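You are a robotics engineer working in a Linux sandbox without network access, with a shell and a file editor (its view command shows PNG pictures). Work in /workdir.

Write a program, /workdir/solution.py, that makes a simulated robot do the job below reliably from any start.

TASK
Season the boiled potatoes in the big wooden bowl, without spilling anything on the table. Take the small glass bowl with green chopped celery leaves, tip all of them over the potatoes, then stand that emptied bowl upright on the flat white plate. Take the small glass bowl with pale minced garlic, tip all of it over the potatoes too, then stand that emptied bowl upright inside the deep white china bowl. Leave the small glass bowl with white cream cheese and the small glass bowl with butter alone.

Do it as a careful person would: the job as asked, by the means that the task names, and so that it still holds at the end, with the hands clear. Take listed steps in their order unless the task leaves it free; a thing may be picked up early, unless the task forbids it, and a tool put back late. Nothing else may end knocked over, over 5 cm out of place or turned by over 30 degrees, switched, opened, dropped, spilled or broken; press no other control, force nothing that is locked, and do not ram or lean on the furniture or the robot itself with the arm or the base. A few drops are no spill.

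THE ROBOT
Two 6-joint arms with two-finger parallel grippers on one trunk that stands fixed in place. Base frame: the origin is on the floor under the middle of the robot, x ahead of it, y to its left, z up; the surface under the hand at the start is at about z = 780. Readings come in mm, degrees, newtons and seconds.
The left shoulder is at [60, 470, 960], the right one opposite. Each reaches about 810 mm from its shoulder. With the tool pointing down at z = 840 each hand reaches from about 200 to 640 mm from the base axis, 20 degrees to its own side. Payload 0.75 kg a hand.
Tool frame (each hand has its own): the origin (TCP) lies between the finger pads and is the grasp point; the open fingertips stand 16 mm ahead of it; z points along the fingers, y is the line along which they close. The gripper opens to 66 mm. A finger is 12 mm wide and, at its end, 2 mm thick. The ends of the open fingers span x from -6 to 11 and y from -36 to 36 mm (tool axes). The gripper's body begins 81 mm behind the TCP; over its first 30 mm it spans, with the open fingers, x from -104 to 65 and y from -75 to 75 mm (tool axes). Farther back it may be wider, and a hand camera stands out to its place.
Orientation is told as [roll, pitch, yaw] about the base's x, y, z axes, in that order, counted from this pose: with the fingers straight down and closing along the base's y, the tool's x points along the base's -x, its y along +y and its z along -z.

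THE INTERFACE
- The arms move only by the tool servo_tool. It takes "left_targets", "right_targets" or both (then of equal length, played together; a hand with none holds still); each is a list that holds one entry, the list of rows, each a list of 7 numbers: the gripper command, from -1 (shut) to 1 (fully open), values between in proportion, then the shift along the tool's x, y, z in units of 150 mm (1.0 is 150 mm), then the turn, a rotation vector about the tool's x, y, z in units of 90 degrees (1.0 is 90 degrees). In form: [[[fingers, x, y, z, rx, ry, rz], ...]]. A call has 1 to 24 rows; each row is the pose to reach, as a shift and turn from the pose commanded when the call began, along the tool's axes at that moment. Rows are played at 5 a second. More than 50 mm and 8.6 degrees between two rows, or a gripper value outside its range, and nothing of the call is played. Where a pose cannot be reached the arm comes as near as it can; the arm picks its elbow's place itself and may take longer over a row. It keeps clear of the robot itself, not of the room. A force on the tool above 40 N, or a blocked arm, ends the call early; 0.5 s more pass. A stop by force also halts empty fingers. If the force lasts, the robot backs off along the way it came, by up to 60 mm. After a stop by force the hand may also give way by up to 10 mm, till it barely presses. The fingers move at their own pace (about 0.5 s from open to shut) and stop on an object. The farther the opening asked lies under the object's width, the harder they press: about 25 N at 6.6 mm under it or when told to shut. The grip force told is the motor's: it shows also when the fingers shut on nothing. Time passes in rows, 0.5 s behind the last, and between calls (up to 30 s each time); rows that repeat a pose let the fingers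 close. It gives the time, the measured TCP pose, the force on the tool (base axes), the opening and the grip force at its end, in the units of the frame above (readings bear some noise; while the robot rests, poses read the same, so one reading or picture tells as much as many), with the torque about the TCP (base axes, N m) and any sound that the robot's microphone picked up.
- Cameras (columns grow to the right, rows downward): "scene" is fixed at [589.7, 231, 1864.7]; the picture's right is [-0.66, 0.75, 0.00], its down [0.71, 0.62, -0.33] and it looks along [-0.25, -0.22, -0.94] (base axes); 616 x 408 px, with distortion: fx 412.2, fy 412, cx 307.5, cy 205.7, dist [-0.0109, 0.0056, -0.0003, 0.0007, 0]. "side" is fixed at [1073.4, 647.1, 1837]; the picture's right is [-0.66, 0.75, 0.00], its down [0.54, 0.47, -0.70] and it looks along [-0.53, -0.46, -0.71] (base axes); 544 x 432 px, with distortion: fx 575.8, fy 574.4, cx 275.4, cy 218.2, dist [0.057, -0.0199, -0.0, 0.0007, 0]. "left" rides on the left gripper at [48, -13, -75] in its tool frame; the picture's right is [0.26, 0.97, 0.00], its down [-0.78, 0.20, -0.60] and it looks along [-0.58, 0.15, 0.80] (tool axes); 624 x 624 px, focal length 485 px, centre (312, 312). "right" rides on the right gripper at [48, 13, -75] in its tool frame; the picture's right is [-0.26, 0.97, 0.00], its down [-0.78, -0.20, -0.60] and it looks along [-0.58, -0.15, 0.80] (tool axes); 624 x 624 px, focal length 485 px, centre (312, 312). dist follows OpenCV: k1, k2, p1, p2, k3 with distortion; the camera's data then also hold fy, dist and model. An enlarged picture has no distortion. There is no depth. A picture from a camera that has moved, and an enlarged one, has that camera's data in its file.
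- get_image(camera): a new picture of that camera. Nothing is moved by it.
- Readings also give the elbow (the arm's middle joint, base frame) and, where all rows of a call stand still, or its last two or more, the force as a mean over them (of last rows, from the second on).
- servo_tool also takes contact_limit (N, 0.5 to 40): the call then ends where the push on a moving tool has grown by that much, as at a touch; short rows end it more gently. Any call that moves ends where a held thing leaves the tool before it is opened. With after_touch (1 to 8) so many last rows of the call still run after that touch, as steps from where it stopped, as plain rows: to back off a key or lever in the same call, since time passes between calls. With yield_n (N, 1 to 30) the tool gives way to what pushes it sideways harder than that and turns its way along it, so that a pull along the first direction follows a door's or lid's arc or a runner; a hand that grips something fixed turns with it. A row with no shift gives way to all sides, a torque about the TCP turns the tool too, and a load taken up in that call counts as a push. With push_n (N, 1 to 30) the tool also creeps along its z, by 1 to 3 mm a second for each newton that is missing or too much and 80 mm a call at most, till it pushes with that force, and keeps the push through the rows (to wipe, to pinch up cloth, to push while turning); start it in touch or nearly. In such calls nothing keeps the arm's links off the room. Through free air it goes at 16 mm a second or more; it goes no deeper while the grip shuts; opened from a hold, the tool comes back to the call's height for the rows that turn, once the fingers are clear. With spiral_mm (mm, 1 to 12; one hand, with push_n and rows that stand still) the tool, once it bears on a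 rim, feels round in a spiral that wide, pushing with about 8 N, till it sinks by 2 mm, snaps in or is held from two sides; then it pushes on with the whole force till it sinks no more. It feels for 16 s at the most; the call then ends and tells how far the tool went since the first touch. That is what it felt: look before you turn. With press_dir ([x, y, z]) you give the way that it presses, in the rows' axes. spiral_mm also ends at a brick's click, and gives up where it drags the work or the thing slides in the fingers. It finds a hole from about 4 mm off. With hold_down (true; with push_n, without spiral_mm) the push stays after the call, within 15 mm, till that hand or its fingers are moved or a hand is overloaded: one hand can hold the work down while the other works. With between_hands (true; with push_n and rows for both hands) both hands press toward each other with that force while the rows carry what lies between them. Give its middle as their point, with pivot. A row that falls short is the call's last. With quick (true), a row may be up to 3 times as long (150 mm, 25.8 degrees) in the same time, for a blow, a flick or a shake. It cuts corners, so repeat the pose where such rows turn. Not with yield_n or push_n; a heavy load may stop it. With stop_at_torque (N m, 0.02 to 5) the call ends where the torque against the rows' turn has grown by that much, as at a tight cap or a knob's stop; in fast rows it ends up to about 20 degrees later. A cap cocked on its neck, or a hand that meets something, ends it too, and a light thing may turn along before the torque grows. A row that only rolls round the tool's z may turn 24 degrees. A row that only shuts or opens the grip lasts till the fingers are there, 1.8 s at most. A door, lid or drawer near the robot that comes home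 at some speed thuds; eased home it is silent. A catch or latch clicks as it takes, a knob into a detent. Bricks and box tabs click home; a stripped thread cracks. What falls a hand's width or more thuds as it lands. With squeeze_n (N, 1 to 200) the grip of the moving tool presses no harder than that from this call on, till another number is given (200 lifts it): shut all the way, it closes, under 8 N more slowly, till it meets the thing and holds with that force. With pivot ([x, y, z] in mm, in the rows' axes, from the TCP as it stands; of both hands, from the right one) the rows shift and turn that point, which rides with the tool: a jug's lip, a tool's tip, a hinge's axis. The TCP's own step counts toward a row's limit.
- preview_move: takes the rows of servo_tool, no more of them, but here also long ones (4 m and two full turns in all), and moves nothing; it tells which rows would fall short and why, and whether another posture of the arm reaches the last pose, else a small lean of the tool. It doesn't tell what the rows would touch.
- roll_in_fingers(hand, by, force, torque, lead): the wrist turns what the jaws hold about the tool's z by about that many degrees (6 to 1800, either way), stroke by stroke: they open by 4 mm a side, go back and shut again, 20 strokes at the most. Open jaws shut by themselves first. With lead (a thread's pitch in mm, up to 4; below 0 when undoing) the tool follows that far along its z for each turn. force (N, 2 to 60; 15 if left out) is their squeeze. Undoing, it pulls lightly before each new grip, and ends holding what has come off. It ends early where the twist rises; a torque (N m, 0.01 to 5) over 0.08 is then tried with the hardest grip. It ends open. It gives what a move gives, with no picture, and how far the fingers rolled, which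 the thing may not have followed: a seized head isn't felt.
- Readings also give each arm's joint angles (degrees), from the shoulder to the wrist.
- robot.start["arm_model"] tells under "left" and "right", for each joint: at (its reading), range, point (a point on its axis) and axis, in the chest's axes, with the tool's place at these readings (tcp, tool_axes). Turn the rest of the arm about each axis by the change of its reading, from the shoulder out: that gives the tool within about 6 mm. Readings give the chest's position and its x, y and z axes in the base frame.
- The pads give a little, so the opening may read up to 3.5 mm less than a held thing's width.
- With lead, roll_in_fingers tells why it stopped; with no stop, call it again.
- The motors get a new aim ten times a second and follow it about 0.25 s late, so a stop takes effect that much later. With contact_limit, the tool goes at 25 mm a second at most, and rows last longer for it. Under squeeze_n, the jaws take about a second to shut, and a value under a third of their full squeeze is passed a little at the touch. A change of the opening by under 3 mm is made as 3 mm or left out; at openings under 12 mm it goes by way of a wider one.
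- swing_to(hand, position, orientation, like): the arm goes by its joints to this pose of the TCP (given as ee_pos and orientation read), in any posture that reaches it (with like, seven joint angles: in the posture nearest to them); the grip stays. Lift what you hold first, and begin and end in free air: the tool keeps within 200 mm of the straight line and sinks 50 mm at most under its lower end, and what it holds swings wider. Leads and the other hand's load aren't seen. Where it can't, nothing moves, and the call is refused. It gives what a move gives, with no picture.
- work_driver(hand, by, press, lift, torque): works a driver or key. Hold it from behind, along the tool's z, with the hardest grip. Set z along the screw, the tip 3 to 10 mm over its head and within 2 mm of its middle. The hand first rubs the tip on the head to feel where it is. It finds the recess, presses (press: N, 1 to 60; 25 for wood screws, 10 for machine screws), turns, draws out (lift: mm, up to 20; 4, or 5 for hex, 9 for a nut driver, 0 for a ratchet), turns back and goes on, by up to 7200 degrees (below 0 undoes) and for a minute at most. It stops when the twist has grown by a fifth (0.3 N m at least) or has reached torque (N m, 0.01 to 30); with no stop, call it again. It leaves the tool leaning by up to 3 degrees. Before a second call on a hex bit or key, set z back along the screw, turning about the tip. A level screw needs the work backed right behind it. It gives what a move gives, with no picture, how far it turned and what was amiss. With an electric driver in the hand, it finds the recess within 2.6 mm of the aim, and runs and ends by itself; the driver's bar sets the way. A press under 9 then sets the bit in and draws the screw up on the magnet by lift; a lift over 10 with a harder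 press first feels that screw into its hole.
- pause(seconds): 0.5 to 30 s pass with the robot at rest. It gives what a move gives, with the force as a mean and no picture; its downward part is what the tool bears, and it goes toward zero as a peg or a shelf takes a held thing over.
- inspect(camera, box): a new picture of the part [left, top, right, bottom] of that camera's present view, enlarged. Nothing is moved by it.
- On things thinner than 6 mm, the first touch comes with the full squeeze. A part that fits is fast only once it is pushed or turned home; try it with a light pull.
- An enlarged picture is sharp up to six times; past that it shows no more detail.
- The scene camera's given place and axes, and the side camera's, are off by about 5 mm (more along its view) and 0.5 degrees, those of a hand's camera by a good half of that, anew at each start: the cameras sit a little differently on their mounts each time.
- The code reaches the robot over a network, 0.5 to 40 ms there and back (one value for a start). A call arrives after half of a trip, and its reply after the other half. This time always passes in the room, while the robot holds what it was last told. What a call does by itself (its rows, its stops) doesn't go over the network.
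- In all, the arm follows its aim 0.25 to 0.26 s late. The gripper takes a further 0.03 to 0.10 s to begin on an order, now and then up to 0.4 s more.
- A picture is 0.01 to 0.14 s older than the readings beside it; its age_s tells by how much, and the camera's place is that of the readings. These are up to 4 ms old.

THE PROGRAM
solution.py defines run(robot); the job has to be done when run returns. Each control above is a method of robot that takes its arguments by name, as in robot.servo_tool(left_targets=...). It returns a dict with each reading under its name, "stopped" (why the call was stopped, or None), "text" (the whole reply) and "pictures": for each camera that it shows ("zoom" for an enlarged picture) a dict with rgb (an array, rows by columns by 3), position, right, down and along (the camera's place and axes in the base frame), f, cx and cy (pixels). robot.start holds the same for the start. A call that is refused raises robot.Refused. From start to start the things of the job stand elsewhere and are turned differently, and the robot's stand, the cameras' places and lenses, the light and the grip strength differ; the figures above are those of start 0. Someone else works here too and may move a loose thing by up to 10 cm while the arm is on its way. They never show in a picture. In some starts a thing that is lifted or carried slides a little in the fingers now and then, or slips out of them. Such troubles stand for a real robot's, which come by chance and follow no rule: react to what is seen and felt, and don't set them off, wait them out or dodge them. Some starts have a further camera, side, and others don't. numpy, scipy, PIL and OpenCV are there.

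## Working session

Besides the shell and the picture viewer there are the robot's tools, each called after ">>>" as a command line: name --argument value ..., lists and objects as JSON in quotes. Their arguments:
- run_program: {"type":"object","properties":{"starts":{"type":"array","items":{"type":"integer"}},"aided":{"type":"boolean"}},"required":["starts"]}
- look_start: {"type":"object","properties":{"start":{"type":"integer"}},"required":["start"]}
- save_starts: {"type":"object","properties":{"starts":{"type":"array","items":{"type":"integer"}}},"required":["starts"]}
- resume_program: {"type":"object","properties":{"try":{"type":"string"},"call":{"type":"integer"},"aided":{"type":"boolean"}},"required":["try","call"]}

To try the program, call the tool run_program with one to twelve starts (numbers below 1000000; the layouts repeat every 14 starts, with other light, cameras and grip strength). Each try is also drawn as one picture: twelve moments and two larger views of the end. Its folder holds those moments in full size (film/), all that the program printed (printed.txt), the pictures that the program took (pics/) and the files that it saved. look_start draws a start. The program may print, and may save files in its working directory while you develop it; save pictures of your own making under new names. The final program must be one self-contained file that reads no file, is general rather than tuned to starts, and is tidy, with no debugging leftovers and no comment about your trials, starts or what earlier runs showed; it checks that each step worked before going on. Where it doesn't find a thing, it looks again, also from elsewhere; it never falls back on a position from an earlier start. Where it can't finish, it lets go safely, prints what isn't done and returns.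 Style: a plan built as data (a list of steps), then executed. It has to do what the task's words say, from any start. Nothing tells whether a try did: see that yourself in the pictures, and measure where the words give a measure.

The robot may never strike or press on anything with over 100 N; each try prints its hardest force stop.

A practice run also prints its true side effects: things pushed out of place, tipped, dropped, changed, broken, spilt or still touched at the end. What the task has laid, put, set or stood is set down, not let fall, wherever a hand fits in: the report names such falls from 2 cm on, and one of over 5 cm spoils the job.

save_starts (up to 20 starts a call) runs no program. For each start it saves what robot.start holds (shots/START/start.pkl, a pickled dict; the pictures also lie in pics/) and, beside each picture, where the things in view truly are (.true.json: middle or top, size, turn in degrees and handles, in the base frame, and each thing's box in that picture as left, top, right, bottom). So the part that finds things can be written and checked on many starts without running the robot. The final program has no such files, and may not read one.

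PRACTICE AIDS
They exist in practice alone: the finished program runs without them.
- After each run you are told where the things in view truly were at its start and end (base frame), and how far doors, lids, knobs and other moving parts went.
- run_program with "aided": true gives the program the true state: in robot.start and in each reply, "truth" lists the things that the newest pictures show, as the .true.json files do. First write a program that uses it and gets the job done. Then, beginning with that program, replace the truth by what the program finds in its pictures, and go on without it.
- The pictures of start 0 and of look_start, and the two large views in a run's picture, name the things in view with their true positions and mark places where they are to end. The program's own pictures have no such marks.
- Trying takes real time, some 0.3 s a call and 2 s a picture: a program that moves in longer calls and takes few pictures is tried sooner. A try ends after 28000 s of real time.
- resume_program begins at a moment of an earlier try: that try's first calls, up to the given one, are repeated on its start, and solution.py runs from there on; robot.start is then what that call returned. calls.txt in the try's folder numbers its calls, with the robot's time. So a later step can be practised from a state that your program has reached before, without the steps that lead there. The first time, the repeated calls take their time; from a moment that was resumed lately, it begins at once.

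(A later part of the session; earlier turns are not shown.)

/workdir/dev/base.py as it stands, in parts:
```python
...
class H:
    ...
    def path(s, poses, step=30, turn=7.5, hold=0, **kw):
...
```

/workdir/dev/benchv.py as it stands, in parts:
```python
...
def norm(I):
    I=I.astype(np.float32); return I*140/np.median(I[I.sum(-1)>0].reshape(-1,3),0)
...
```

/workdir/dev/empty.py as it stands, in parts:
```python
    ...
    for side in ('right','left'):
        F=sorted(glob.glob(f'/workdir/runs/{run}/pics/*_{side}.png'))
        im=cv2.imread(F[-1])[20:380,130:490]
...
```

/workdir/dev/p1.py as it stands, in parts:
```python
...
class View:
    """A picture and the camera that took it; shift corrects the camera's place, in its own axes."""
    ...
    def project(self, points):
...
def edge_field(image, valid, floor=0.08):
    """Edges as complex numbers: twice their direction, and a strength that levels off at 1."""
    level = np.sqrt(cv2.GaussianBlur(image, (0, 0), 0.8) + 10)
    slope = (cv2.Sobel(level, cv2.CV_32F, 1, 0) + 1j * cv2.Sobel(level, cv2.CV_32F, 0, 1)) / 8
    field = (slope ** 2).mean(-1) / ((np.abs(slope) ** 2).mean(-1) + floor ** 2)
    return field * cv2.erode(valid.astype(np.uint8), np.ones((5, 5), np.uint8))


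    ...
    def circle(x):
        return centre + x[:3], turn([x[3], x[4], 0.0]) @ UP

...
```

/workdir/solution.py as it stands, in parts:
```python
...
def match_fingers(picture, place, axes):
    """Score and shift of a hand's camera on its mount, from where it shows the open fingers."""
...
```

```bash
cd /workdir && cat dev/p3.py; cat dev/build.sh
```

```text
# ---------------------------------------------------------------- finding things

TABLE_MIDDLE = np.array([480.0, 20.0, TABLE])
TILES = [np.array([x, y, FILL_Z]) for x in (360.0, 640.0) for y in (-300.0, 30.0, 360.0)]
LOOKOUTS = np.array([[61.0, 5.0, 67.0, -3.0, 101.0, 20.0],  # postures from which a hand's camera overlooks the table
                     [54.0, 0.0, 73.0, 0.0, 107.0, 54.0],
                     [37.0, -18.0, 92.0, 0.0, 107.0, 37.0]])


class Scene:
    """Where the middles of the rims are, as the fixed cameras tell."""

    def __init__(self, robot, arms):
        self.robot, self.arms = robot, arms
        self.cameras = [name for name in ("scene", "side") if name in robot.start["pictures"]]
        self.places = {}
        self.bystanders = []     # spoon and jug as cylinders, with x and y counted from the wooden bowl
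        self.bias = np.zeros(3)  # from a place in these pictures to the same place for the hands

    def look(self, camera):
        return View(self.robot.get_image(camera=camera)["pictures"][camera])

    def enlarge(self, camera, wide, centre, half):
        corners = wide.project(centre + 1.1 * half * spokes(UP, 12))
        low = np.clip(corners.min(0), 0, wide.size - 20)
        high = np.clip(corners.max(0), low + 20, wide.size)
        reply = self.robot.inspect(camera=camera, box=[int(v) for v in (*low, *high)])
        return View(reply["pictures"]["zoom"], white=wide.white)

    def hand_views(self):
        """Pictures that the free hands take from high over the table."""
        for arm in self.arms:
            for lookout in LOOKOUTS if arm.gap > 0 else []:
                arm.swing(lookout)
                view = arm.look_past_fingers()
                arm.park()
                yield view, TABLE_MIDDLE, 520

    def wide_views(self):
        for camera in self.cameras:
            yield self.look(camera), TABLE_MIDDLE, 520
        yield from self.hand_views()

    def close_views(self, tiles):
        for camera in self.cameras:
            wide = self.look(camera)
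            for tile in tiles:
                yield self.enlarge(camera, wide, tile, 215), tile, 200
        yield from self.hand_views()

    def find_vessels(self, vessels):
        missing = list(vessels)
        for view, centre, reach in self.wide_views():
            for vessel in list(missing):
                score, place = match_vessel(view, vessel, at_height(centre, vessel.rim_z), reach, least=0.75)
                if score > 0.66:
                    self.places[vessel] = place
                    missing.remove(vessel)
                    if vessel is WOOD:
                        self.bystanders = self.find_bystanders(view, place) or self.bystanders
            if not missing:
                return
        raise Setback(f"the {missing[0].name} isn't to be seen")

    @staticmethod
    def find_bystanders(view, wood):
        """The spoon that leans in the wooden bowl, and the jug beside it."""
        grid, image, valid = view.plan(wood + 25 * UP, 260, 2.0)
        spoon = (grid - wood)[colour_mask("purple", image, view.white) & valid]
        cells = np.unique(np.round(spoon[:, :2] / 15), axis=0) * 15
        found = [(x, y, 16.0, WOOD.rim_z + 20 + 0.6 * np.clip(np.hypot(x, y) - WOOD.radius, -50, 75)) for x, y in cells]
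        score, jug = match_vessel(view, JUG, at_height(wood, JUG.rim_z), 260)
        return found + ([(*(jug - wood)[:2], 100.0, TABLE + 120)] if score > 0.55 else [])

    def find_filled(self, glass, hint):
        for view, centre, reach in self.close_views(sorted(TILES, key=lambda tile: apart(tile, hint))):
            share, patch = match_filling(view, glass, centre, reach, self.places[WOOD])
            if share > 0.6:
                score, place = match_ring(view, at_height(patch, glass.rim_z), 25)
                if score > 0.45:
                    self.places[glass] = place
                    return
        raise Setback(f"the {glass.name} isn't to be seen")

    def find_emptied(self, glass, hint, reach):
        for view, _, _ in self.close_views([hint]):
            score, place = match_ring(view, hint, reach)
            if score > 0.4:
                self.places[glass] = place
                return
        raise Setback(f"the emptied {glass.name} isn't to be seen")

    def still_there(self, vessel):
        """Whether a vessel that a hand partly hides shows where it was."""
        for camera in self.cameras:
            score, place = match_vessel(self.look(camera), vessel, self.places[vessel], 120)
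            if score > 0.3:
                return apart(place, self.places[vessel]) < (15 if camera == self.cameras[0] else 35)
        return False

    def offset(self, arm):
        return self.bias + arm.rise * UP

    def place(self, vessel, arm):
        return self.places[vessel] + self.offset(arm)

    def obstacles(self, arm, *but):
        """All that stands about, as cylinders (x, y, radius, top) where that arm will meet them."""
        wood = self.places[WOOD]
        cylinders = [(*place[:2], vessel.radius + 2, place[2]) for vessel, place in self.places.items() if vessel not in but]
        cylinders += [(wood[0] + x, wood[1] + y, radius, top) for x, y, radius, top in self.bystanders]
        return np.array(cylinders) + np.insert(self.offset(arm), 2, 0.0)


# ---------------------------------------------------------------- doing the steps

WIDE_GAP, SLIM_GAP, NARROW_GAP = 34.0, 16.0, 7.0  # openings of the jaws on the way in and out
EMPTY_JAWS = 1.0                                  # a glass wall keeps them wider than this
SAFE_DEPTH = -1.0                                 # a shallower pinch is renewed before tipping
ATTEMPTS = 6


@dataclass
class Bowl:
    """How far the work on one glass bowl has got."""
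    arm: Arm = None
    grip: Grip = None          # while it is held
    origin: np.ndarray = None  # where the hand took it from
    pattern: np.ndarray = None  # of its filling, as the hand's camera saw it then
    takings: int = 0
    tippings: int = 0
    emptied: bool = False
    leftovers: bool = False
    stood: bool = False
    checked: bool = False


class Job:
    def __init__(self, robot):
        self.arms = [Arm(robot, side) for side in ("right", "left")]
        for arm in self.arms:
            if arm.side in robot.start["pictures"]:
                arm.calibrate(robot.start["pictures"][arm.side])
        self.scene = Scene(robot, self.arms)
        self.bowls = {step.glass: Bowl() for step in PLAN}

    def due(self, step):
        bowl = self.bowls[step.glass]
        done = {"take": bowl.grip is not None or bowl.stood, "tip": bowl.emptied, "stand": bowl.stood, "check": bowl.checked}
        return not done[step.action]

    # ---- take

    def take(self, step):
        glass, target, bowl, scene = step.glass, step.target, self.bowls[step.glass], self.scene
        before = scene.places.get(glass)
        for arm in self.arms:
            arm.park()
        scene.find_vessels([WOOD, PLATE, CHINA])
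        if bowl.tippings:
            scene.find_emptied(glass, at_height(before, glass.rim_z), 110)
        else:
            scene.find_filled(glass, scene.places[target] if before is None else before)
        seen = scene.places[glass]
        arm = bowl.arm = min(self.arms, key=lambda a: sum(apart(a.linkage.shoulder, scene.places[v]) for v in (glass, target)))
        housed = apart(seen, scene.places[target]) < target.radius - GLASS_FOOT
        guess = scene.place(glass, arm) + housed * target.floor * UP
        grip = Grip(arm.sense)
        azimuth = choose_azimuth(arm, grip, guess, scene.obstacles(arm, glass, target if housed else None))
        if azimuth is None:
            raise Setback(f"there is no room for the hand at the {glass.name}")
        arm.gap = JAW_SPAN
        arm.swing_to(*grip.overlooking(guess, azimuth))

        view = arm.look()
        rim, axis = self.spot_glass(view, guess, 50)
        seen_twice = before is not None and apart(before, seen) < 6
        if apart(rim, guess) > 28 and not seen_twice:
            raise Setback(f"the {glass.name} isn't where it was seen")
        if housed and bowl.emptied and not self.judge_stood(step, view, rim):
            return
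        rim = arm.place + arm.level(axis) @ (rim - arm.place)
        tight = housed and target.tight
        try:
            rim = self.pinch(arm, azimuth, rim, tight, glass.leafy and not bowl.tippings)
        except Setback:
            if tight and bowl.leftovers:  # the last bits aren't worth upsetting it
                bowl.emptied = bowl.stood = True
            raise
        if not bowl.tippings:
            scene.bias, arm.rise = FLAT * (rim - seen), rim[2] - glass.rim_z
        bowl.grip, bowl.origin = Grip(arm.sense, rim[2] - arm.place[2]), rim
        bowl.takings += 1
        bowl.pattern = bowl.grip.pattern(arm.look_past_fingers(), *arm.pose)

    @staticmethod
    def spot_glass(view, guess, reach):
        """The middle and axis of a standing glass bowl's rim, as a hand's camera shows it from above."""
        score, centre = match_glass(view, guess, reach, 0.12)
        share, centre, axis = fit_glass(view, centre, 8.0)
        if score < 0.25 or share < 0.25 or angle_between(axis, UP) > 14:
            raise Setback("no upright glass bowl shows under the hand")
        return centre, axis

    @staticmethod
    def track_glass(view, rim, reach):
        """The middle of that rim from close by, where the fingers hide much of it; None if it doesn't show."""
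        score, centre = match_glass(view, rim, reach, 0.0)
        share, centre, _ = fit_glass(view, centre, 0.4)
        return centre if min(score, share) > 0.15 else None

    def pinch(self, arm, azimuth, rim, tight, leafy):
        """Come down with a finger on either side of the wall, and shut them; gives the rim's last place.
        The jaws narrow while their tips are above the filling. Above leaves they close lightly and glide
        down the wall, since a leaf that got between finger and wall would be flicked out."""
        grip = Grip(arm.sense, flare=GLASS_FLARE - 6 * tight)

        def come_to(*heights):
            place, axes = grip.upright(rim, azimuth)
            for height in heights:
                arm.steer(place - height * axes[:, 2], axes)

        arm.gap = SLIM_GAP if tight else WIDE_GAP
        come_to(NEAR + 20, NEAR)
        rim = self.track_glass(arm.look(), rim, 14)
        if rim is None:
            raise Setback("the glass bowl no longer shows under the hand")
        come_to(NEAR - 15, 15)
        closer = self.track_glass(arm.look(), rim, 10)
        rim = rim if closer is None else closer
        place, axes = grip.upright(rim, azimuth)
        if abs((place - arm.place) @ axes[:, 1]) > 5:
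            come_to(13)
        arm.set_jaws(NARROW_GAP)
        if leafy:
            come_to(9)
            arm.shut_jaws(TOUCH)
            come_to(3, -1)
        else:
            come_to(6, 0)
        arm.shut_jaws(SQUEEZE)
        if not EMPTY_JAWS < arm.opening < NARROW_GAP or arm.place[2] > place[2] + 8:
            raise Setback("the fingers didn't get the glass bowl's wall")
        return rim

    def carry(self, glass, place, axes):
        """Take the bowl to that pose of the hand, above what stands between."""
        bowl = self.bowls[glass]
        arm, grip = bowl.arm, bowl.grip
        start, end = grip.rim(*arm.pose), grip.rim(place, axes)
        height = carry_height(start, end, self.scene.obstacles(arm, glass)) + SAG
        first = grip.upright(at_height(start, max(height, start[2])), grip.azimuth(arm.axes))
        arm.follow([first, (place + max(0.0, height - end[2]) * UP, axes), (place, axes)])
        if arm.opening < EMPTY_JAWS:
            raise Setback(f"the {glass.name} has slipped out of the fingers")

    def confirm_from_aside(self, glass, vessel, pose):
        """Hold the bowl aside while that vessel is found anew, and come back to the pose if it hasn't moved."""
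        bowl, before = self.bowls[glass], self.scene.places[vessel]
        arm = bowl.arm
        aside = at_height(arm.linkage.shoulder + 470 * heading(-5 * arm.sense), TABLE + 200)
        self.carry(glass, *bowl.grip.upright(aside, -65 * arm.sense))
        self.scene.find_vessels([vessel])
        if apart(before, self.scene.places[vessel]) > 8:
            raise Setback(f"the {vessel.name} wasn't where it had been seen")
        self.carry(glass, *pose)

    def put_back(self, glass):
        bowl = self.bowls[glass]
        arm = bowl.arm
        azimuth = choose_azimuth(arm, bowl.grip, bowl.origin, self.scene.obstacles(arm, glass), arm.pose)
        azimuth = bowl.grip.azimuth(arm.axes) if azimuth is None else azimuth
        self.carry(glass, *bowl.grip.upright(bowl.origin + HOVER * UP, azimuth))
        self.set_down(glass, bowl.origin, azimuth)

    # ---- tip

    def tip(self, step):
        glass, bowl, scene = step.glass, self.bowls[step.glass], self.scene
        arm = bowl.arm
        poses = choose_pour(arm, bowl.grip, scene.place(step.target, arm), scene.obstacles(arm, glass), arm.pose)
        if poses is None:
            raise Setback(f"the arm can't tip the {glass.name} over the potatoes")
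        self.carry(glass, *poses[0])
        if not bowl.tippings:
            bowl.grip = bowl.grip.as_slid(bowl.pattern, arm.look_past_fingers(), *arm.pose)
        if bowl.grip.depth < SAFE_DEPTH and bowl.takings < 3:
            self.put_back(glass)
            raise Setback(f"the {glass.name} has slid in the fingers")
        if not scene.still_there(step.target):
            self.confirm_from_aside(glass, step.target, poses[0])
        try:
            arm.follow(poses, stride=20.0, twist=7.0)
            place, axes = poses[-1]
            arm.play([(place + lift * UP, axes) for lift in (0, 0, 14, -6, 14, -6, 14, 0, 0)])
            bowl.tippings += 1
            bowl.emptied, bowl.leftovers = True, False
        finally:
            reached = np.argmin([np.linalg.norm(turn_vector(arm.axes.T @ axes)) for _, axes in poses])
            arm.follow([(place + SAG * UP, axes) for place, axes in poses[reached::-1]], stride=30.0, twist=8.0)

    # ---- stand

    def stand(self, step):
        glass, target, bowl, scene = step.glass, step.target, self.bowls[step.glass], self.scene
        arm = bowl.arm
        seat = (target.floor + GLASS_HEIGHT - target.height) * UP
        goal = scene.place(target, arm)
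        azimuth = choose_azimuth(arm, bowl.grip, goal + seat, scene.obstacles(arm, glass, target), arm.pose)
        if azimuth is None:
            raise Setback(f"there is no room for the hand at the {target.name}")
        leaning = turn(-28 * heading(azimuth + 90)) @ bowl.grip.upright(goal, azimuth)[1]
        lookout = bowl.grip.holding(at_height(goal, TABLE + arm.rise + 150), leaning)
        self.carry(glass, *lookout)
        view = arm.look_past_fingers()
        view.mask(view.project(bowl.grip.rim(*arm.pose) + (GLASS_RADIUS + 2) * spokes(arm.axes @ bowl.grip.axis, 60)))
        score, seen = match_vessel(view, target, goal, 40, step=1.0, least=0.22)
        if score > 0.45:
            goal = seen
        else:
            self.confirm_from_aside(glass, target, lookout)
        self.set_down(glass, goal + seat, azimuth, tight=target.tight)
        view = arm.look()
        flaw = self.judge_stood(step, view, self.spot_glass(view, scene.place(glass, arm), 30)[0])
        if flaw:
            raise Setback(flaw)

    def judge_stood(self, step, view, rim):
        """Accept an upright bowl at its place, as the hand's camera shows it from above, or tell what has to be mended."""
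        glass, target, bowl = step.glass, step.target, self.bowls[step.glass]
        around = at_height(rim, rim[2] + target.height - target.floor - GLASS_HEIGHT)
        score, seen = match_vessel(view, target, around, target.room + 35, step=1.0, least=0.3)
        if score > 0.45 and apart(rim, seen) > target.room + 9 and bowl.takings < 4:
            return f"the {glass.name} stands off the middle of the {target.name}"
        bowl.leftovers = shows_leftovers(view, glass, rim)
        if bowl.leftovers and bowl.tippings < (2 if target.tight else 3):
            bowl.emptied = False
            return f"something is left in the {glass.name}"
        bowl.stood = True
        return None

    def set_down(self, glass, rim, azimuth, tight=False):
        """Lower the bowl till it bears, let go, draw the fingers out and come to overlook it.
        Where it is tight, the hand leans in over the bowl."""
        bowl = self.bowls[glass]
        arm, grip = bowl.arm, bowl.grip
        place, axes = grip.upright(rim, azimuth)
        if tight:
            inward = unit(FLAT * (rim - place))
            lean = turn(5 * np.cross(UP, inward))
            edge = rim - GLASS_HEIGHT * UP + GLASS_FOOT * inward
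            place, axes = edge + lean @ (place - edge) + 4 * inward, lean @ axes
        for height in (75, 40, 22):
            arm.steer(place + height * UP, axes)
        free = [min(arm.resistance(), 6.0)]
        while arm.resistance() < np.median(free) + 4.2:
            free.append(arm.resistance())
            if len(free) > 14:
                raise Setback("the glass bowl met nothing to stand on")
            arm.shift(-4 * UP)
        if arm.place[2] > place[2] + 27:
            raise Setback("the glass bowl met something too soon")
        rim = grip.rim(*arm.pose)
        arm.shift((arm.resistance() - np.median(free)) * UP)
        bowl.grip, self.scene.places[glass] = None, rim - self.scene.offset(arm)
        self.withdraw(arm)
        arm.steer(*grip.overlooking(rim, azimuth), stride=20.0)

    @staticmethod
    def withdraw(arm):
        """Open the jaws a little and draw them back along the fingers, then open them wide."""
        arm.set_jaws(max(arm.gap, SLIM_GAP))
        arm.shift(-(SAG + NEAR) * arm.axes[:, 2], stride=10.0)
        arm.gap = JAW_SPAN

    # ---- check

    def check(self, step):
        bowl, scene = self.bowls[step.glass], self.scene
        for arm in self.arms:
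            arm.park()
        scene.find_vessels([step.target])
        seat = at_height(scene.places[step.target], step.glass.rim_z + step.target.floor)
        try:
            scene.find_emptied(step.glass, seat, step.target.room + 20)
        except Setback:
            bowl.stood = False
            raise
        bowl.checked = True

    # ---- when something has gone wrong

    def recover(self):
        """Note a bowl that has got away, and bring the empty hands up into free air."""
        for glass, bowl in self.bowls.items():
            if bowl.grip is not None and bowl.arm.opening < EMPTY_JAWS:
                self.scene.places[glass] = at_height(bowl.grip.rim(*bowl.arm.pose) - self.scene.bias, glass.rim_z)
                bowl.grip = None
        for arm in self.arms:
            if arm.gap < JAW_SPAN and not any(bowl.grip and bowl.arm is arm for bowl in self.bowls.values()):
                self.withdraw(arm)
                arm.shift((HOVER - NEAR) * UP)

    def clear_hands(self):
        """Put a bowl that is still held back where it came from, and swing the arms aside."""
        for glass, bowl in self.bowls.items():
            if bowl.grip is not None:
                self.put_back(glass)
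        for arm in self.arms:
            arm.park()


def attempt(robot, action, *arguments):
    """Run an action; print what went wrong with it and tell whether it worked."""
    try:
        action(*arguments)
        return True
    except (Setback, robot.Refused) as trouble:
        print(f"Trouble: {trouble}.")
        return False


def run(robot):
    job = Job(robot)
    failures = dict.fromkeys(PLAN, 0)
    while (step := next(filter(job.due, PLAN), None)) is not None and failures[step] < ATTEMPTS:
        if not attempt(robot, getattr(job, step.action), step):
            failures[step] += 1
            attempt(robot, job.recover)
    for _ in range(3):
        if attempt(robot, job.clear_hands):
            break
        attempt(robot, job.recover)
    undone = [step.words for step in PLAN if job.due(step)]
    undone += [f"get the last bits out of the {glass.name}" for glass, bowl in job.bowls.items() if bowl.leftovers]
    print(f"Not done: {'; '.join(undone)}." if undone else "Both bowls are emptied over the potatoes and stand in their places.")
cd /workdir
cat dev/p1.py dev/p2.py dev/p3.py > solution.py
[ "$1" = dev ] && cat dev/hook.py >> solution.py
python3 -c "import solution" && wc -l solution.py
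```

```bash
cd /workdir && cat dev/hook.py && ls runs/094_start127 && ls runs/094_start127/pics | head -80 && cat runs/094_start127/printed.txt && sed -n 45,70p runs/094_start127/calls.txt
```

```text
# ================= development logging (not part of the final program)
import pickle as _pk, time as _tm, traceback as _tb
np.set_printoptions(suppress=True, linewidth=220, precision=1)
_L=[]; _S={'n':0,'pic':None}
def _log(*a): _L.append(' '.join(str(x) for x in a))
def _fmt(r):
    if isinstance(r,tuple): return ' '.join(_fmt(x) for x in r)
    if isinstance(r,(float,np.floating)): return '%.2f'%r
    if isinstance(r,np.ndarray) and r.shape==(3,) and abs(np.linalg.norm(r)-1)<1e-3: return 'ax'+str((np.degrees(np.arcsin(r))[:2]).round(1))
    return str(r)
def _wrap(name,show=lambda a:''):
    f=globals()[name]
    def g(*a,**k):
        r=f(*a,**k); _log('   ',name,show(a),_fmt(r)); return r
    globals()[name]=g
_wrap('match_vessel',lambda a:a[1].name+' guess '+str(a[2])); _wrap('match_filling',lambda a:a[1].name); _wrap('match_ring'); _wrap('match_glass',lambda a:'guess '+str(a[1])); _wrap('fit_glass'); _wrap('match_fingers'); _wrap('choose_azimuth'); _wrap('shows_leftovers')
_play=Arm.play
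def _play2(self,poses,**k):
    try: _play(self,poses,**k)
    finally: _log('  #%d %s n%d'%(_S['n'],self.side[0],len(poses)),self.place,'lag',self.place-self.told[0],turn_vector(self.axes@self.told[1].T),'F',self.force,'gap %.1f'%self.opening,'q',self.joints.round(),'res %.1f'%self.resistance(),'t %.0f'%_S.get('t',0))
Arm.play=_play2
for _n in ('take','tip','stand','check','recover','clear_hands','put_back','confirm_from_aside'):
    def _mk(n):
        f=getattr(Job,n)
        def g(self,*a):
            _log('==',n,(getattr(a[0],"words",None) or a[0].name) if a else '')
            try: return f(self,*a)
            except Exception as e: _log('!!',repr(e)); raise
        setattr(Job,n,g)
    _mk(_n)
_slid=Grip.as_slid
def _slid2(self,*a):
    r=_slid(self,*a); _log('    grip %.1f -> %.1f'%(self.depth,r.depth),'nomatch' if r is self else ''); return r
Grip.as_slid=_slid2
class _Proxy:
    def __init__(s,r): s._r=r; s.start=r.start; s.Refused=r.Refused; s.D=[]; s.last=r.start
    def __getattr__(s,n):
        f=getattr(s._r,n)
        def g(**k):
            _S['n']+=1; r=f(**k)
            if 'clock' in r: _S['t']=r['clock']; s.last=r
            if r.get('stopped') or 'ound' in r.get('text','') or 'thud' in r.get('text',''): _log('  TEXT',r.get('stopped'),[l for l in r['text'].split('\n') if 'ound' in l or 'thud' in l or 'stop' in l])
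            if n in('get_image','inspect'):
                T=[(t['name'].split()[-2][:5] if t['name']!='side plate' else 'plate',t['centre'],t['tilt']) for t in r.get('truth') or [] if t['name'] in('small glass bowl','wooden bowl','side plate','serving dish')]
                _log('  #%d PIC'%_S['n'],n,k['camera'],' '.join('%s%s/%s'%(a,[int(v) for v in b],c) for a,b,c in T).replace(', ',','))
                p=next(iter(r['pictures'].values()))
                s.D.append((_S['n'],k['camera'],{a:b for a,b in p.items() if a!='rgb'},cv2.imencode('.png',np.asarray(p['rgb']))[1],{a:b for a,b in s.last.items() if a not in('pictures','text','truth')},r.get('truth')))
            return r
        return g
_run=run
def run(robot):
    p=_Proxy(robot)
    try: _run(p)
    except Exception: _log(_tb.format_exc()); print(_tb.format_exc()[-600:])
    open('log.txt','w').write('\n'.join(_L)+'\n'); _pk.dump(p.D,open('pics.pkl','wb'))
calls.txt
film
film.png
pics
printed.txt
solution.py
000_left.json
000_left.png
000_right.json
000_right.png
000_scene.json
000_scene.png
000_side.json
000_side.png
004_scene.json
004_scene.png
005_scene.json
005_scene.png
006_zoom.json
006_zoom.png
010_right.json
010_right.png
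013_right.json
013_right.png
017_right.json
017_right.png
025_right.json
025_right.png
028_right.json
028_right.png
029_scene.json
029_scene.png
042_right.json
042_right.png
058_right.json
058_right.png
062_scene.json
062_scene.png
063_scene.json
063_scene.png
064_zoom.json
064_zoom.png
068_left.json
068_left.png
072_left.json
072_left.png
075_left.json
075_left.png
088_scene.json
088_scene.png
089_scene.json
089_scene.png
090_zoom.json
090_zoom.png
094_left.json
094_left.png
097_left.json
097_left.png
100_left.json
100_left.png
112_scene.json
112_scene.png
113_scene.json
113_scene.png
114_zoom.json
114_zoom.png
115_zoom.json
115_zoom.png
118_left.json
118_left.png
122_left.json
122_left.png
125_left.json
125_left.png
137_scene.json
137_scene.png
138_scene.json
138_scene.png
139_zoom.json
139_zoom.png
142_left.json
142_left.png
146_left.json
146_left.png
149_left.json
149_left.png
Trouble: the fingers didn't get the glass bowl's wall.
Trouble: the fingers didn't get the glass bowl's wall.
Trouble: the fingers didn't get the glass bowl's wall.
Trouble: the fingers didn't get the glass bowl's wall.
Trouble: the fingers didn't get the glass bowl's wall.
Trouble: the fingers didn't get the glass bowl's wall.
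Not done: take the garlic bowl; tip the garlic over the potatoes; stand the garlic bowl in the china bowl; see that the celery bowl is still on the plate; see that the garlic bowl is still in the china bowl.
45 82.0 s get_image
46 87.8 s servo_tool
47 90.5 s servo_tool
48 90.5 s get_image
49 91.5 s get_image
50 91.5 s inspect
51 97.1 s servo_tool
52 99.8 s servo_tool
53 99.8 s get_image
54 102.8 s servo_tool
55 103.5 s servo_tool
56 103.5 s get_image
57 104.7 s servo_tool
58 105.6 s servo_tool
59 105.6 s get_image
60 107.2 s servo_tool
61 108.0 s servo_tool
62 108.7 s servo_tool
63 110.8 s servo_tool
64 112.3 s servo_tool
65 114.4 s servo_tool
66 115.5 s servo_tool
67 120.9 s servo_tool
68 123.8 s servo_tool
69 123.8 s get_image
70 124.6 s get_image
```

View /workdir/runs/094_start127/pics/000_left.png

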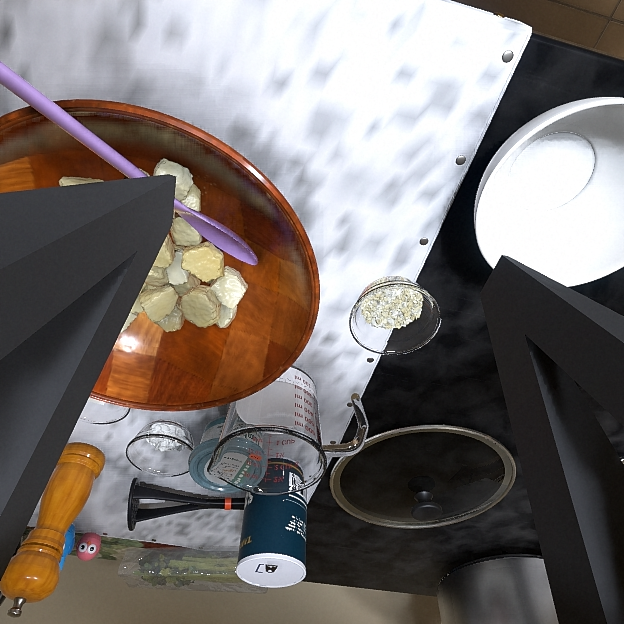

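```bash
cd /workdir && sh dev/build.sh dev
```

```text
1197 solution.py
```

>>> run_program --starts '[127]' --aided true

```text
start 127: the program ran to its end; ended at 173 s after 101 calls; force stops 0; side effects: none; picture: runs/095_start127/film.png
truly, at the start (base frame, mm): small glass bowl middle [500.0, -230.0, 801.0], turned -90.0 degrees; wooden bowl middle [480.0, 0.0, 822.0], turned -90.0 degrees; side plate middle [345.0, -240.0, 790.0], turned -90.0 degrees; small glass bowl middle [490.0, 230.0, 801.0], turned -90.0 degrees; serving dish middle [330.0, 312.0, 814.0], turned -25.0 degrees; serving spoon middle [384.0, -4.0, 845.0], turned -134.0 degrees; potato piece middle [407.0, 11.0, 798.0], turned -89.0 degrees; potato piece middle [437.0, -60.0, 800.0], turned -90.0 degrees; potato piece middle [431.0, -3.0, 815.0], turned -97.0 degrees; potato piece middle [422.0, -20.0, 798.0], turned -93.0 degrees; potato piece middle [459.0, -40.0, 814.0], turned -89.0 degrees; potato piece middle [421.0, 25.0, 795.0], turned -89.0 degrees; potato piece middle [454.0, -75.0, 801.0], turned -92.0 degrees; potato piece middle [470.0, 45.0, 814.0], turned -86.0 degrees; potato piece middle [444.0, -38.0, 794.0], turned -98.0 degrees; potato piece middle [481.0, -61.0, 814.0], turned -83.0 degrees
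truly, at the end (base frame, mm): small glass bowl middle [345.0, -239.0, 807.0], turned -74.0 degrees; wooden bowl middle [480.0, 0.0, 822.0], turned -90.0 degrees; side plate middle [345.0, -240.0, 790.0], turned -90.0 degrees; small glass bowl middle [333.0, 333.0, 809.0], turned -83.0 degrees; serving dish middle [328.0, 326.0, 814.0], turned -18.0 degrees; dish cloth middle [551.0, -701.0, 769.0], its own corners [[384.0, -573.0, 769.0], [421.0, -858.0, 769.0], [709.0, -825.0, 769.0], [671.0, -540.0, 770.0]], 100% lying open
truly, parts that move: salt spout flap turns from 0 (shut) to 55 (open) degrees: -0 at the start, -0 to -0 on the way, -0 at the end
Both bowls are emptied over the potatoes and stand in their places.
```

```bash
cd /workdir && grep -n "match_fingers" runs/095_start127/log.txt; awk '/== take take the garlic/,/== tip tip the garlic/' runs/095_start127/log.txt | cut -c1-230; cat runs/094_start127/pics/068_left.json
```

```text
1:    match_fingers  0.68 [ 0.5 -2.2  0.2]
2:    match_fingers  0.50 [-4.4 -2.   4. ]
85:    match_fingers  0.60 [-7.   0.   1.6]
== take take the garlic bowl
  #50 r n35 [ 389.8 -660.1 1099.9] lag [-0.1  0.3 -6.3] [1.4 0.1 0.5] F [-13.4   8.6 -11. ] gap 66.0 q [-31.   5.  76.   1. 100.  59.] res -7.7 t 92
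  #51 PIC get_image scene glass[345,-239,807]/0 woode[480,0,822]/0 plate[345,-240,790]/0 glass[490,230,801]/0 servi[330,312,814]/0
    match_vessel wooden bowl guess [480.  20. 864.] 0.94 [483.   9. 864.]
    match_vessel milk jug guess [483.   9. 821.] 0.80 [661. 155. 821.]
    match_vessel white plate guess [480.  20. 799.] 0.78 [ 349. -229.  799.]
    match_vessel china bowl guess [480.  20. 847.] 0.93 [336. 322. 847.]
  #52 PIC get_image scene glass[345,-239,807]/0 woode[480,0,822]/0 plate[345,-240,790]/0 glass[490,230,801]/0 servi[330,312,814]/0
  #53 PIC inspect scene glass[345,-239,807]/0 woode[480,0,822]/0 plate[345,-240,790]/0 glass[490,230,801]/0 servi[330,312,814]/0
    match_filling garlic bowl 0.99 [503. 242. 800.]
    match_ring  0.78 [493.5 238.5 821. ]
    choose_azimuth  24.88
  #55 l n34 [498.7 266.6 929. ] lag [ 0.9 -0.2  4.6] [-0.7  0.1  0.4] F [-0.2  1.1  4.2] gap 66.0 q [  20.   20.   90.   15.   58. -141.] res 4.0 t 102
  #56 PIC get_image left glass[345,-239,807]/0 woode[480,0,822]/0 plate[345,-240,790]/0 glass[490,230,801]/0 servi[330,312,814]/0
    match_fingers  0.60 [-7.   0.   1.6]
    match_glass guess [489.2 221.1 821. ] 0.69 [484.4 233.7 830.7]
    fit_glass  0.80 [483.3 230.  822.4] ax[3.4 3.7]
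  #57 l n6 [462.2 285.  867.9] lag [-0.8 -3.3  0.3] [-0.5  0.3 -0.4] F [ 6.7 -2.3  1.2] gap 33.9 q [  17.   20.  104.   23.   50. -152.] res 0.7 t 104
  #58 l n2 [466.4 284.1 857.6] lag [-0.7 -1.9  4.9] [-0.5 -0.  -0.2] F [-1.6  0.9  5.2] gap 33.9 q [  17.   21.  104.   23.   47. -152.] res 4.6 t 105
  #59 PIC get_image left glass[345,-239,807]/0 woode[480,0,822]/0 plate[345,-240,790]/0 glass[490,230,801]/0 servi[330,312,814]/0
    match_glass guess [489.7 237.1 819.5] 0.39 [491.4 234.6 819.5]
    fit_glass  0.45 [491.6 234.  819.9] ax[ 0.7 -0.7]
  #60 l n2 [467.9 277.  835.8] lag [-2.9 -0.5  1.7] [-0.3  0.1  0.1] F [-10.7   4.7   2.9] gap 33.9 q [  18.   24.  104.   24.   45. -152.] res 2.0 t 106
  #61 l n2 [472.  271.2 824.5] lag [-2.8 -0.9  1.4] [-0.7  0.7  0.1] F [-11.    5.    3.2] gap 33.9 q [  18.   27.  102.   25.   44. -153.] res 2.1 t 107
  #62 PIC get_image left glass[345,-239,807]/0 woode[480,0,822]/0 plate[345,-240,790]/0 glass[490,230,801]/0 servi[330,312,814]/0
    match_glass guess [491.6 234.  819.9] 0.27 [488.3 230.1 819.9]
    fit_glass  0.40 [491.3 232.2 820.9] ax[ 1.7 -0.2]
  #63 l n4 [473.7 269.9 824.9] lag [-1.1 -2.2  1.8] [-1.   0.2 -0.1] F [-3.   0.6  4. ] gap 6.0 q [  18.   27.  102.   26.   44. -154.] res 2.6 t 109
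  #64 l n1 [473.4 266.9 819.4] lag [-0.5 -2.8  4.2] [-0.9 -0.  -0.3] F [-3.9  2.8  4.7] gap 6.0 q [  19.   28.  102.   25.   43. -153.] res 4.0 t 110
  #65 l n1 [473.5 265.6 811.7] lag [-0.5 -3.1  4.6] [-0.6 -0.  -0.1] F [-3.3  1.5  5.3] gap 6.3 q [  19.   28.  102.   25.   42. -152.] res 4.5 t 110
  #66 l n7 [473.7 265.1 811.4] lag [-0.3 -3.6  4.3] [-0.7 -0.1 -0.1] F [-8.6  3.5  5.3] gap 3.6 q [  19.   29.  102.   25.   42. -152.] res 4.3 t 112
  #67 PIC get_image left glass[345,-239,807]/0 woode[480,0,822]/0 plate[345,-240,790]/0 glass[490,232,801]/1 servi[330,312,814]/0
== tip tip the garlic over the potatoes
{"position": [536.6, 318.2, 996.5], "right": [0.564, -0.7734, 0.2893], "down": [-0.7179, -0.2862, 0.6345], "along": [-0.408, -0.5656, -0.7168], "f": 484.7, "cx": 312.0, "cy": 312.0, "age_s": 0.041}
```

>>> resume_program --try "094_start127" --call 53 --aided true

```text
start 127: the program ran to its end; ended at 700 s after 200 calls; force stops 0; side effects: none; picture: runs/096_start127/film.png
truly, at the start (base frame, mm): small glass bowl middle [500.0, -230.0, 801.0], turned -90.0 degrees; wooden bowl middle [480.0, 0.0, 822.0], turned -90.0 degrees; side plate middle [345.0, -240.0, 790.0], turned -90.0 degrees; small glass bowl middle [490.0, 230.0, 801.0], turned -90.0 degrees; serving dish middle [330.0, 312.0, 814.0], turned -25.0 degrees; serving spoon middle [384.0, -4.0, 845.0], turned -134.0 degrees; potato piece middle [407.0, 11.0, 798.0], turned -89.0 degrees; potato piece middle [437.0, -60.0, 800.0], turned -90.0 degrees; potato piece middle [431.0, -3.0, 815.0], turned -97.0 degrees; potato piece middle [422.0, -20.0, 798.0], turned -93.0 degrees; potato piece middle [459.0, -40.0, 814.0], turned -89.0 degrees; potato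 piece middle [421.0, 25.0, 795.0], turned -89.0 degrees; potato piece middle [454.0, -75.0, 801.0], turned -92.0 degrees; potato piece middle [470.0, 45.0, 814.0], turned -86.0 degrees; potato piece middle [444.0, -38.0, 794.0], turned -98.0 degrees; potato piece middle [481.0, -61.0, 814.0], turned -83.0 degrees
truly, at the end (base frame, mm): small glass bowl middle [347.0, -235.0, 807.0], turned -76.0 degrees; wooden bowl middle [480.0, 0.0, 822.0], turned -90.0 degrees; side plate middle [345.0, -240.0, 790.0], turned -90.0 degrees; small glass bowl middle [490.0, 230.0, 801.0], turned -90.0 degrees; serving dish middle [330.0, 312.0, 814.0], turned -25.0 degrees; dish cloth middle [551.0, -701.0, 769.0], its own corners [[384.0, -573.0, 769.0], [421.0, -858.0, 769.0], [709.0, -825.0, 769.0], [671.0, -540.0, 770.0]], 100% lying open; kitchen scale tare button middle [679.0, 635.0, 799.0], slid to -0.0 (shut 0.0, open 2.0)
truly, parts that move: salt spout flap turns from 0 (shut) to 55 (open) degrees: -0 at the start, -0 to -0 on the way, -0 at the end; kitchen scale tare button slides from 0 (shut) to 2 (open) mm: -0 at the start, -0 to -0 on the way, -0 at the end
Trouble: the celery bowl isn't to be seen.
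Trouble: the celery bowl isn't to be seen.
Trouble: the celery bowl isn't to be seen.
Trouble: the celery bowl isn't to be seen.
Trouble: the celery bowl isn't to be seen.
Trouble: the celery bowl isn't to be seen.
Not done: take the celery bowl; tip the celery over the potatoes; stand the celery bowl on the plate; take the garlic bowl; tip the garlic over the potatoes; stand the garlic bowl in the china bowl; see that the celery bowl is still on the plate; see that the garlic bowl is still in the china bowl.
```

```bash
cd /workdir && cat > dev/m1.py <<'E'
import sys,json,glob,re
sys.path.insert(0,'.')
import numpy as np, cv2
from PIL import Image
import solution as S
np.set_printoptions(suppress=True,precision=1,linewidth=200)
def load(f):
    d=json.load(open(f.replace('.png','.json'))); d['rgb']=np.array(Image.open(f).convert('RGB')); return d
def toolpose(d,side):
    s=1 if side=='right' else -1
    C=np.array([[-0.26*s,0.97,0],[-0.78,-0.2*s,-0.6],[-0.58,-0.15*s,0.8]])
    # exact: yaw 15 deg, pitch
    a=np.radians(15)*s; p=np.arctan2(0.6,0.8)
    right=np.array([-np.sin(a),np.cos(a),0]); h=np.array([np.cos(a),np.sin(a),0])
    along=-h*np.sin(p)+np.array([0,0,1])*np.cos(p); down=np.cross(along,right)
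    C=np.array([right,down,along])
    W=np.array([d['right'],d['down'],d['along']])
    R=W.T@C
    u,_,v=np.linalg.svd(R); R=u@v
    return np.array(d['position'])-R@np.array([48,13*s,-75.]),R
if __name__=='__main__':
    run=sys.argv[1]
    for f in sys.argv[2:]:
        side=f.split('_')[1]
        d=load(f'runs/{run}/pics/{f}.png'); p,R=toolpose(d,side)
        print(f,p,S.match_fingers(d,p,R))
E
python3 dev/m1.py 094_start127 000_left 068_left 094_left 118_left 142_left 000_right 010_right; python3 dev/m1.py 095_start127 000_left $(ls runs/095_start127/pics | grep 'left.png' | sed -n 2p | sed s/.png//)
```

```text
000_left [ 268.5  111.  1108. ] (0.4760836214077009, array([-5.1, -1.4,  4.7]))
068_left [503.8 268.8 928.8] (0.5654155303184764, array([ -6.1,   2.9, -10.8]))
094_left [485.4 249.2 929.3] (0.6134395323070747, array([-5.1, -2. ,  4.4]))
118_left [502.2 229.4 930.3] (0.5866943488598635, array([-5.1, -2. ,  4.5]))
142_left [515.2 203.2 927.8] (0.6434990323722022, array([-5.1, -2. ,  4.4]))
000_right [ 270.3 -107.3 1108.2] (0.6762286582503049, array([ 0. , -2.2,  1.3]))
010_right [ 494.8 -264.6  930.3] (0.4472367094266329, array([ 0. , -2.2,  1.5]))
000_left [ 268.5  111.  1108. ] (0.4760836214077009, array([-5.1, -1.4,  4.7]))
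071_left [499.9 266.4 928.5] (0.6119482767783752, array([-6.1, -1.3,  2.1]))
```

```bash
cd /workdir && cat > dev/m2.py <<'E'
import sys; sys.path.insert(0,'dev')
from m1 import *
def draw(d,p,R,shifts,cols):
    im=(255*(d['rgb']/255.)**0.5).astype(np.uint8).copy()
    im=cv2.resize(im,None,fx=1.0,fy=1.0)
    edges=np.concatenate([S.FINGER_EDGES,S.FINGER_EDGES*[1,-1,1]])
    for sh,c in zip(shifts,cols):
        v=S.View(d,sh)
        for e in edges:
            t=np.linspace(0,1,14)[:,None]
            for uv in v.project(p+(e[0]*(1-t)+e[1]*t)@R.T): cv2.circle(im,tuple(int(round(x)) for x in uv),1,c,-1)
    return im
ims=[]
for run,f in (('094_start127','068_left'),('095_start127','071_left')):
    d=load(f'runs/{run}/pics/{f}.png'); p,R=toolpose(d,'left')
    ims.append(draw(d,p,R,[S.match_fingers(d,p,R)[1],[-5.1,-2,4.4]],[(255,0,0),(0,255,0)]))
Image.fromarray(np.hstack(ims)).save('tmp/a.png')
E
python3 dev/m2.py
```

```text
(no output)
```

View /workdir/tmp/a.png

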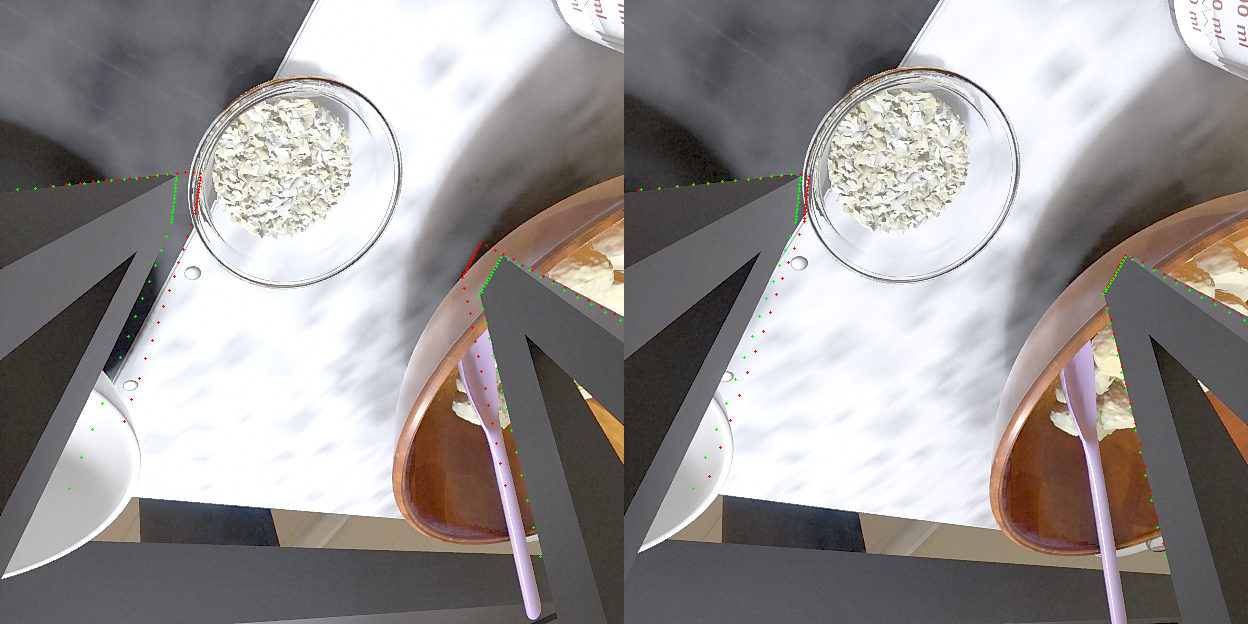

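```bash
cd /workdir && cat > dev/m3.py <<'E'
import sys,os,pickle; sys.path.insert(0,'dev')
from m1 import *
from multiprocessing import Pool
def pics(run,side):
    fs=sorted(glob.glob(f'{run}/pics/*_{side}.png'))
    return [fs[0],fs[1],fs[-1]] if len(fs)>=7 else None
def field(d):
    v=S.View(d); return S.edge_field(v.rgb,v.masked==0,0.15)
def fit(F,d,p,R):
    ef=S.edge_field; S.edge_field=lambda *a:F
    try: return S.match_fingers(d,p,R)
    finally: S.edge_field=ef
def work(a):
    run,side=a; fs=pics(run,side)
    if fs is None: return None
    D=[load(f) for f in fs]; F=[field(d) for d in D]; p,R=toolpose(D[0],side)
    out=[fit(f,D[0],p,R) for f in F+[(F[0]+F[1])/2,sum(F)/3]]
    return run,side,out
if __name__=='__main__':
    runs=[r for k in('034','043','078','081','094') for r in sorted(glob.glob(f'runs/{k}_start*'))]
    with Pool(os.cpu_count()) as P: res=[r for r in P.map(work,[(r,s) for r in runs for s in('left','right')]) if r]
    pickle.dump(res,open('tmp/m3.pkl','wb'))
    dev=np.array([[np.linalg.norm(o[1]-r[2][4][1]) for o in r[2]] for r in res]); sc=np.array([[o[0] for o in r[2]] for r in res])
    print(len(res),'dev pct50/90/max',np.percentile(dev,[50,90,100],axis=0),'score min/med',np.round(100*np.percentile(sc,[0,10,50],axis=0)),sep='\n')
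    sh=np.array([r[2][4][1] for r in res]); print('shift mean/std/min/max',sh.mean(0),sh.std(0),sh.min(0),sh.max(0))
    for r,d in zip(res,dev):
        if d.max()>2.5: print(r[0],r[1],' '.join('%.2f%s'%o for o in r[2]))
E
nproc; time python3 dev/m3.py
```

```text
2
120
dev pct50/90/max
[[ 0.2  0.2  0.2  0.1  0. ]
 [ 0.6  1.4  0.6  0.4  0. ]
 [ 9.8 16.  23.1  5.   0. ]]
score min/med
[[29. 29. 31. 42. 30.]
 [47. 44. 59. 51. 55.]
 [66. 57. 71. 60. 63.]]
shift mean/std/min/max [-0.1  0.6  1.3] [1.9 1.7 3.6] [-6.6 -3.7 -6.9] [ 4.1  4.4 12.2]
runs/034_start39 right 0.59[3.9 0.5 5.5] 0.43[5.9 2.  0.4] 0.62[3.9 0.3 5.7] 0.48[3.9 0.6 5.4] 0.53[3.9 0.5 5.5]
runs/034_start42 left 0.44[ 0.6  3.5 12.2] 0.44[-4.2  4.4 -3.1] 0.50[-5.1  8.8 -9.5] 0.46[ 0.6  3.5 12.2] 0.48[ 0.6  3.5 12.2]
runs/034_start43 left 0.46[-3.5  0.4  6.1] 0.46[-7.7  3.7 -8.3] 0.69[-3.7  0.4  6.2] 0.48[-3.5  0.3  6.3] 0.54[-3.7  0.4  6.2]
runs/043_start51 left 0.29[ 0.3 10.6 -1.7] 0.52[-1.3  1.1 -0.9] 0.60[-2.9  2.5 -7.3] 0.42[-1.3  1.1 -0.9] 0.49[-1.3  0.9 -0.9]
runs/043_start54 left 0.61[-0.5  2.5  1.5] 0.47[ 2.9  6.1 -9.7] 0.71[-1.5  3.3 -1.4] 0.57[-0.5  2.5  1.5] 0.60[-0.5  2.6  1.4]
runs/043_start57 left 0.54[-3.7  0.9  7.9] 0.50[-5.5  1.5  3. ] 0.56[-3.7  0.9  7.7] 0.52[-3.7  0.9  7.9] 0.53[-3.7  0.9  7.7]
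runs/043_start57 right 0.63[-2.7  0.2 -4.6] 0.29[-2.7 -0.7 -2.2] 0.73[-2.7  0.  -4.6] 0.47[-2.7  0.2 -4.6] 0.55[-2.7  0.2 -4.8]
runs/043_start59 right 0.61[ 2.   2.1 -0.5] 0.50[ 3.5  2.7 -5.3] 0.58[ 2.2  1.9 -0.5] 0.53[ 3.5  2.7 -5.3] 0.51[ 2.   2.1 -0.5]
runs/078_start101 left 0.45[0.7 3.7 1.1] 0.55[0.7 3.7 0.7] 0.70[-0.5  4.6 -3.7] 0.50[0.7 3.7 1.1] 0.55[0.7 3.5 1.1]
runs/078_start102 left 0.41[-0.9  3.5 -0.9] 0.55[-2.9  4.8 -7.5] 0.55[-0.9  3.1 -0.9] 0.49[-0.9  3.5 -0.9] 0.50[-0.9  3.5 -0.9]
runs/078_start103 right 0.71[1.9 2.9 3.8] 0.34[ 4.9  5.2 -7. ] 0.73[1.8 2.7 4.1] 0.57[1.9 2.7 4.2] 0.63[1.9 2.7 4.2]
runs/081_start114 left 0.64[1.1 0.  4.7] 0.62[0.9 0.2 4.2] 0.58[-0.3  1.1 -0.3] 0.62[1.1 0.2 4.4] 0.65[1.1 0.  4.6]
runs/081_start117 left 0.46[ 0.2  0.2 -0.7] 0.53[ 0.5 -0.4 -1.1] 0.49[-0.7  0.7 -4.4] 0.49[ 0.2  0.4 -1.1] 0.47[ 0.2  0.4 -1.3]
runs/081_start117 right 0.63[-0.3  0.   0.3] 0.45[ 0.7  0.9 -3.7] 0.69[-0.4 -0.2  0.4] 0.52[-0.4  0.   0.4] 0.57[-0.4 -0.2  0.4]
runs/094_start127 left 0.48[-5.1 -1.4  4.7] 0.56[ -6.1   2.9 -10.8] 0.31[ 6.6  4.4 -9.1] 0.48[-6.6 -0.7  0.5] 0.30[-6.6 -0.9  0.9]
runs/094_start130 left 0.40[ 1.7 -1.6  6. ] 0.55[ 1.7 -1.5  5.5] 0.50[ 0.6 -0.9  1.9] 0.47[ 1.7 -1.5  5.5] 0.48[ 1.7 -1.5  5.5]
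real	3m23.798s
user	5m7.256s
sys	1m1.777s
```

```bash
cd /workdir && cat > dev/m4.py <<'E'
import sys,os,pickle; sys.path.insert(0,'dev')
from m3 import *
res=pickle.load(open('tmp/m3.pkl','rb'))
out=[]
edges=np.concatenate([S.FINGER_EDGES,S.FINGER_EDGES*[1,-1,1]])
for side in('left','right'):
    acc=0;accF=0;n=0
    for run,s,o in res:
        if s!=side or max(np.linalg.norm(x[1]-o[4][1]) for x in o)>1 or np.linalg.norm(o[4][1])>4: continue
        for f in pics(run,side):
            d=load(f);p,R=toolpose(d,side); v=S.View(d,o[4][1]); d0=dict(d); d0['f']=485; v0=S.View(d0)
            im=np.zeros((624,624,3),np.float32)
            for k,half in((0,slice(312,624)),(3,slice(0,312))):
                P=p+edges[k:k+3].reshape(-1,3)@R.T
                M=cv2.estimateAffine2D(v.project(P).astype(np.float32),v0.project(P).astype(np.float32),ransacReprojThreshold=50)[0]
                im[:,half]=cv2.warpAffine(v.rgb,M,(624,624),borderMode=cv2.BORDER_REPLICATE)[:,half]
            acc=acc+im;n+=1; accF=accF+S.edge_field(im,np.ones((624,624),bool),0.15)
    print(side,n)
    im=(255*np.clip(acc/n/200,0,1)**0.7).astype(np.uint8).copy()
    e=np.repeat((255*np.abs(accF/n)).astype(np.uint8)[...,None],3,2).copy()
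    np.save(f'tmp/meanF_{side}.npy',accF/n)
    for ed in edges:
        t=np.linspace(0,1,10)[:,None]
        for uv in v0.project(p+(ed[0]*(1-t)+ed[1]*t)@R.T): cv2.circle(e,tuple(int(round(x)) for x in uv),1,(255,0,0),-1)
    out.append(np.vstack([im[120:],e[120:]]))
Image.fromarray(np.hstack(out)).save('tmp/a.png')
E
python3 dev/m4.py
```

```text
left 69
right 84
```

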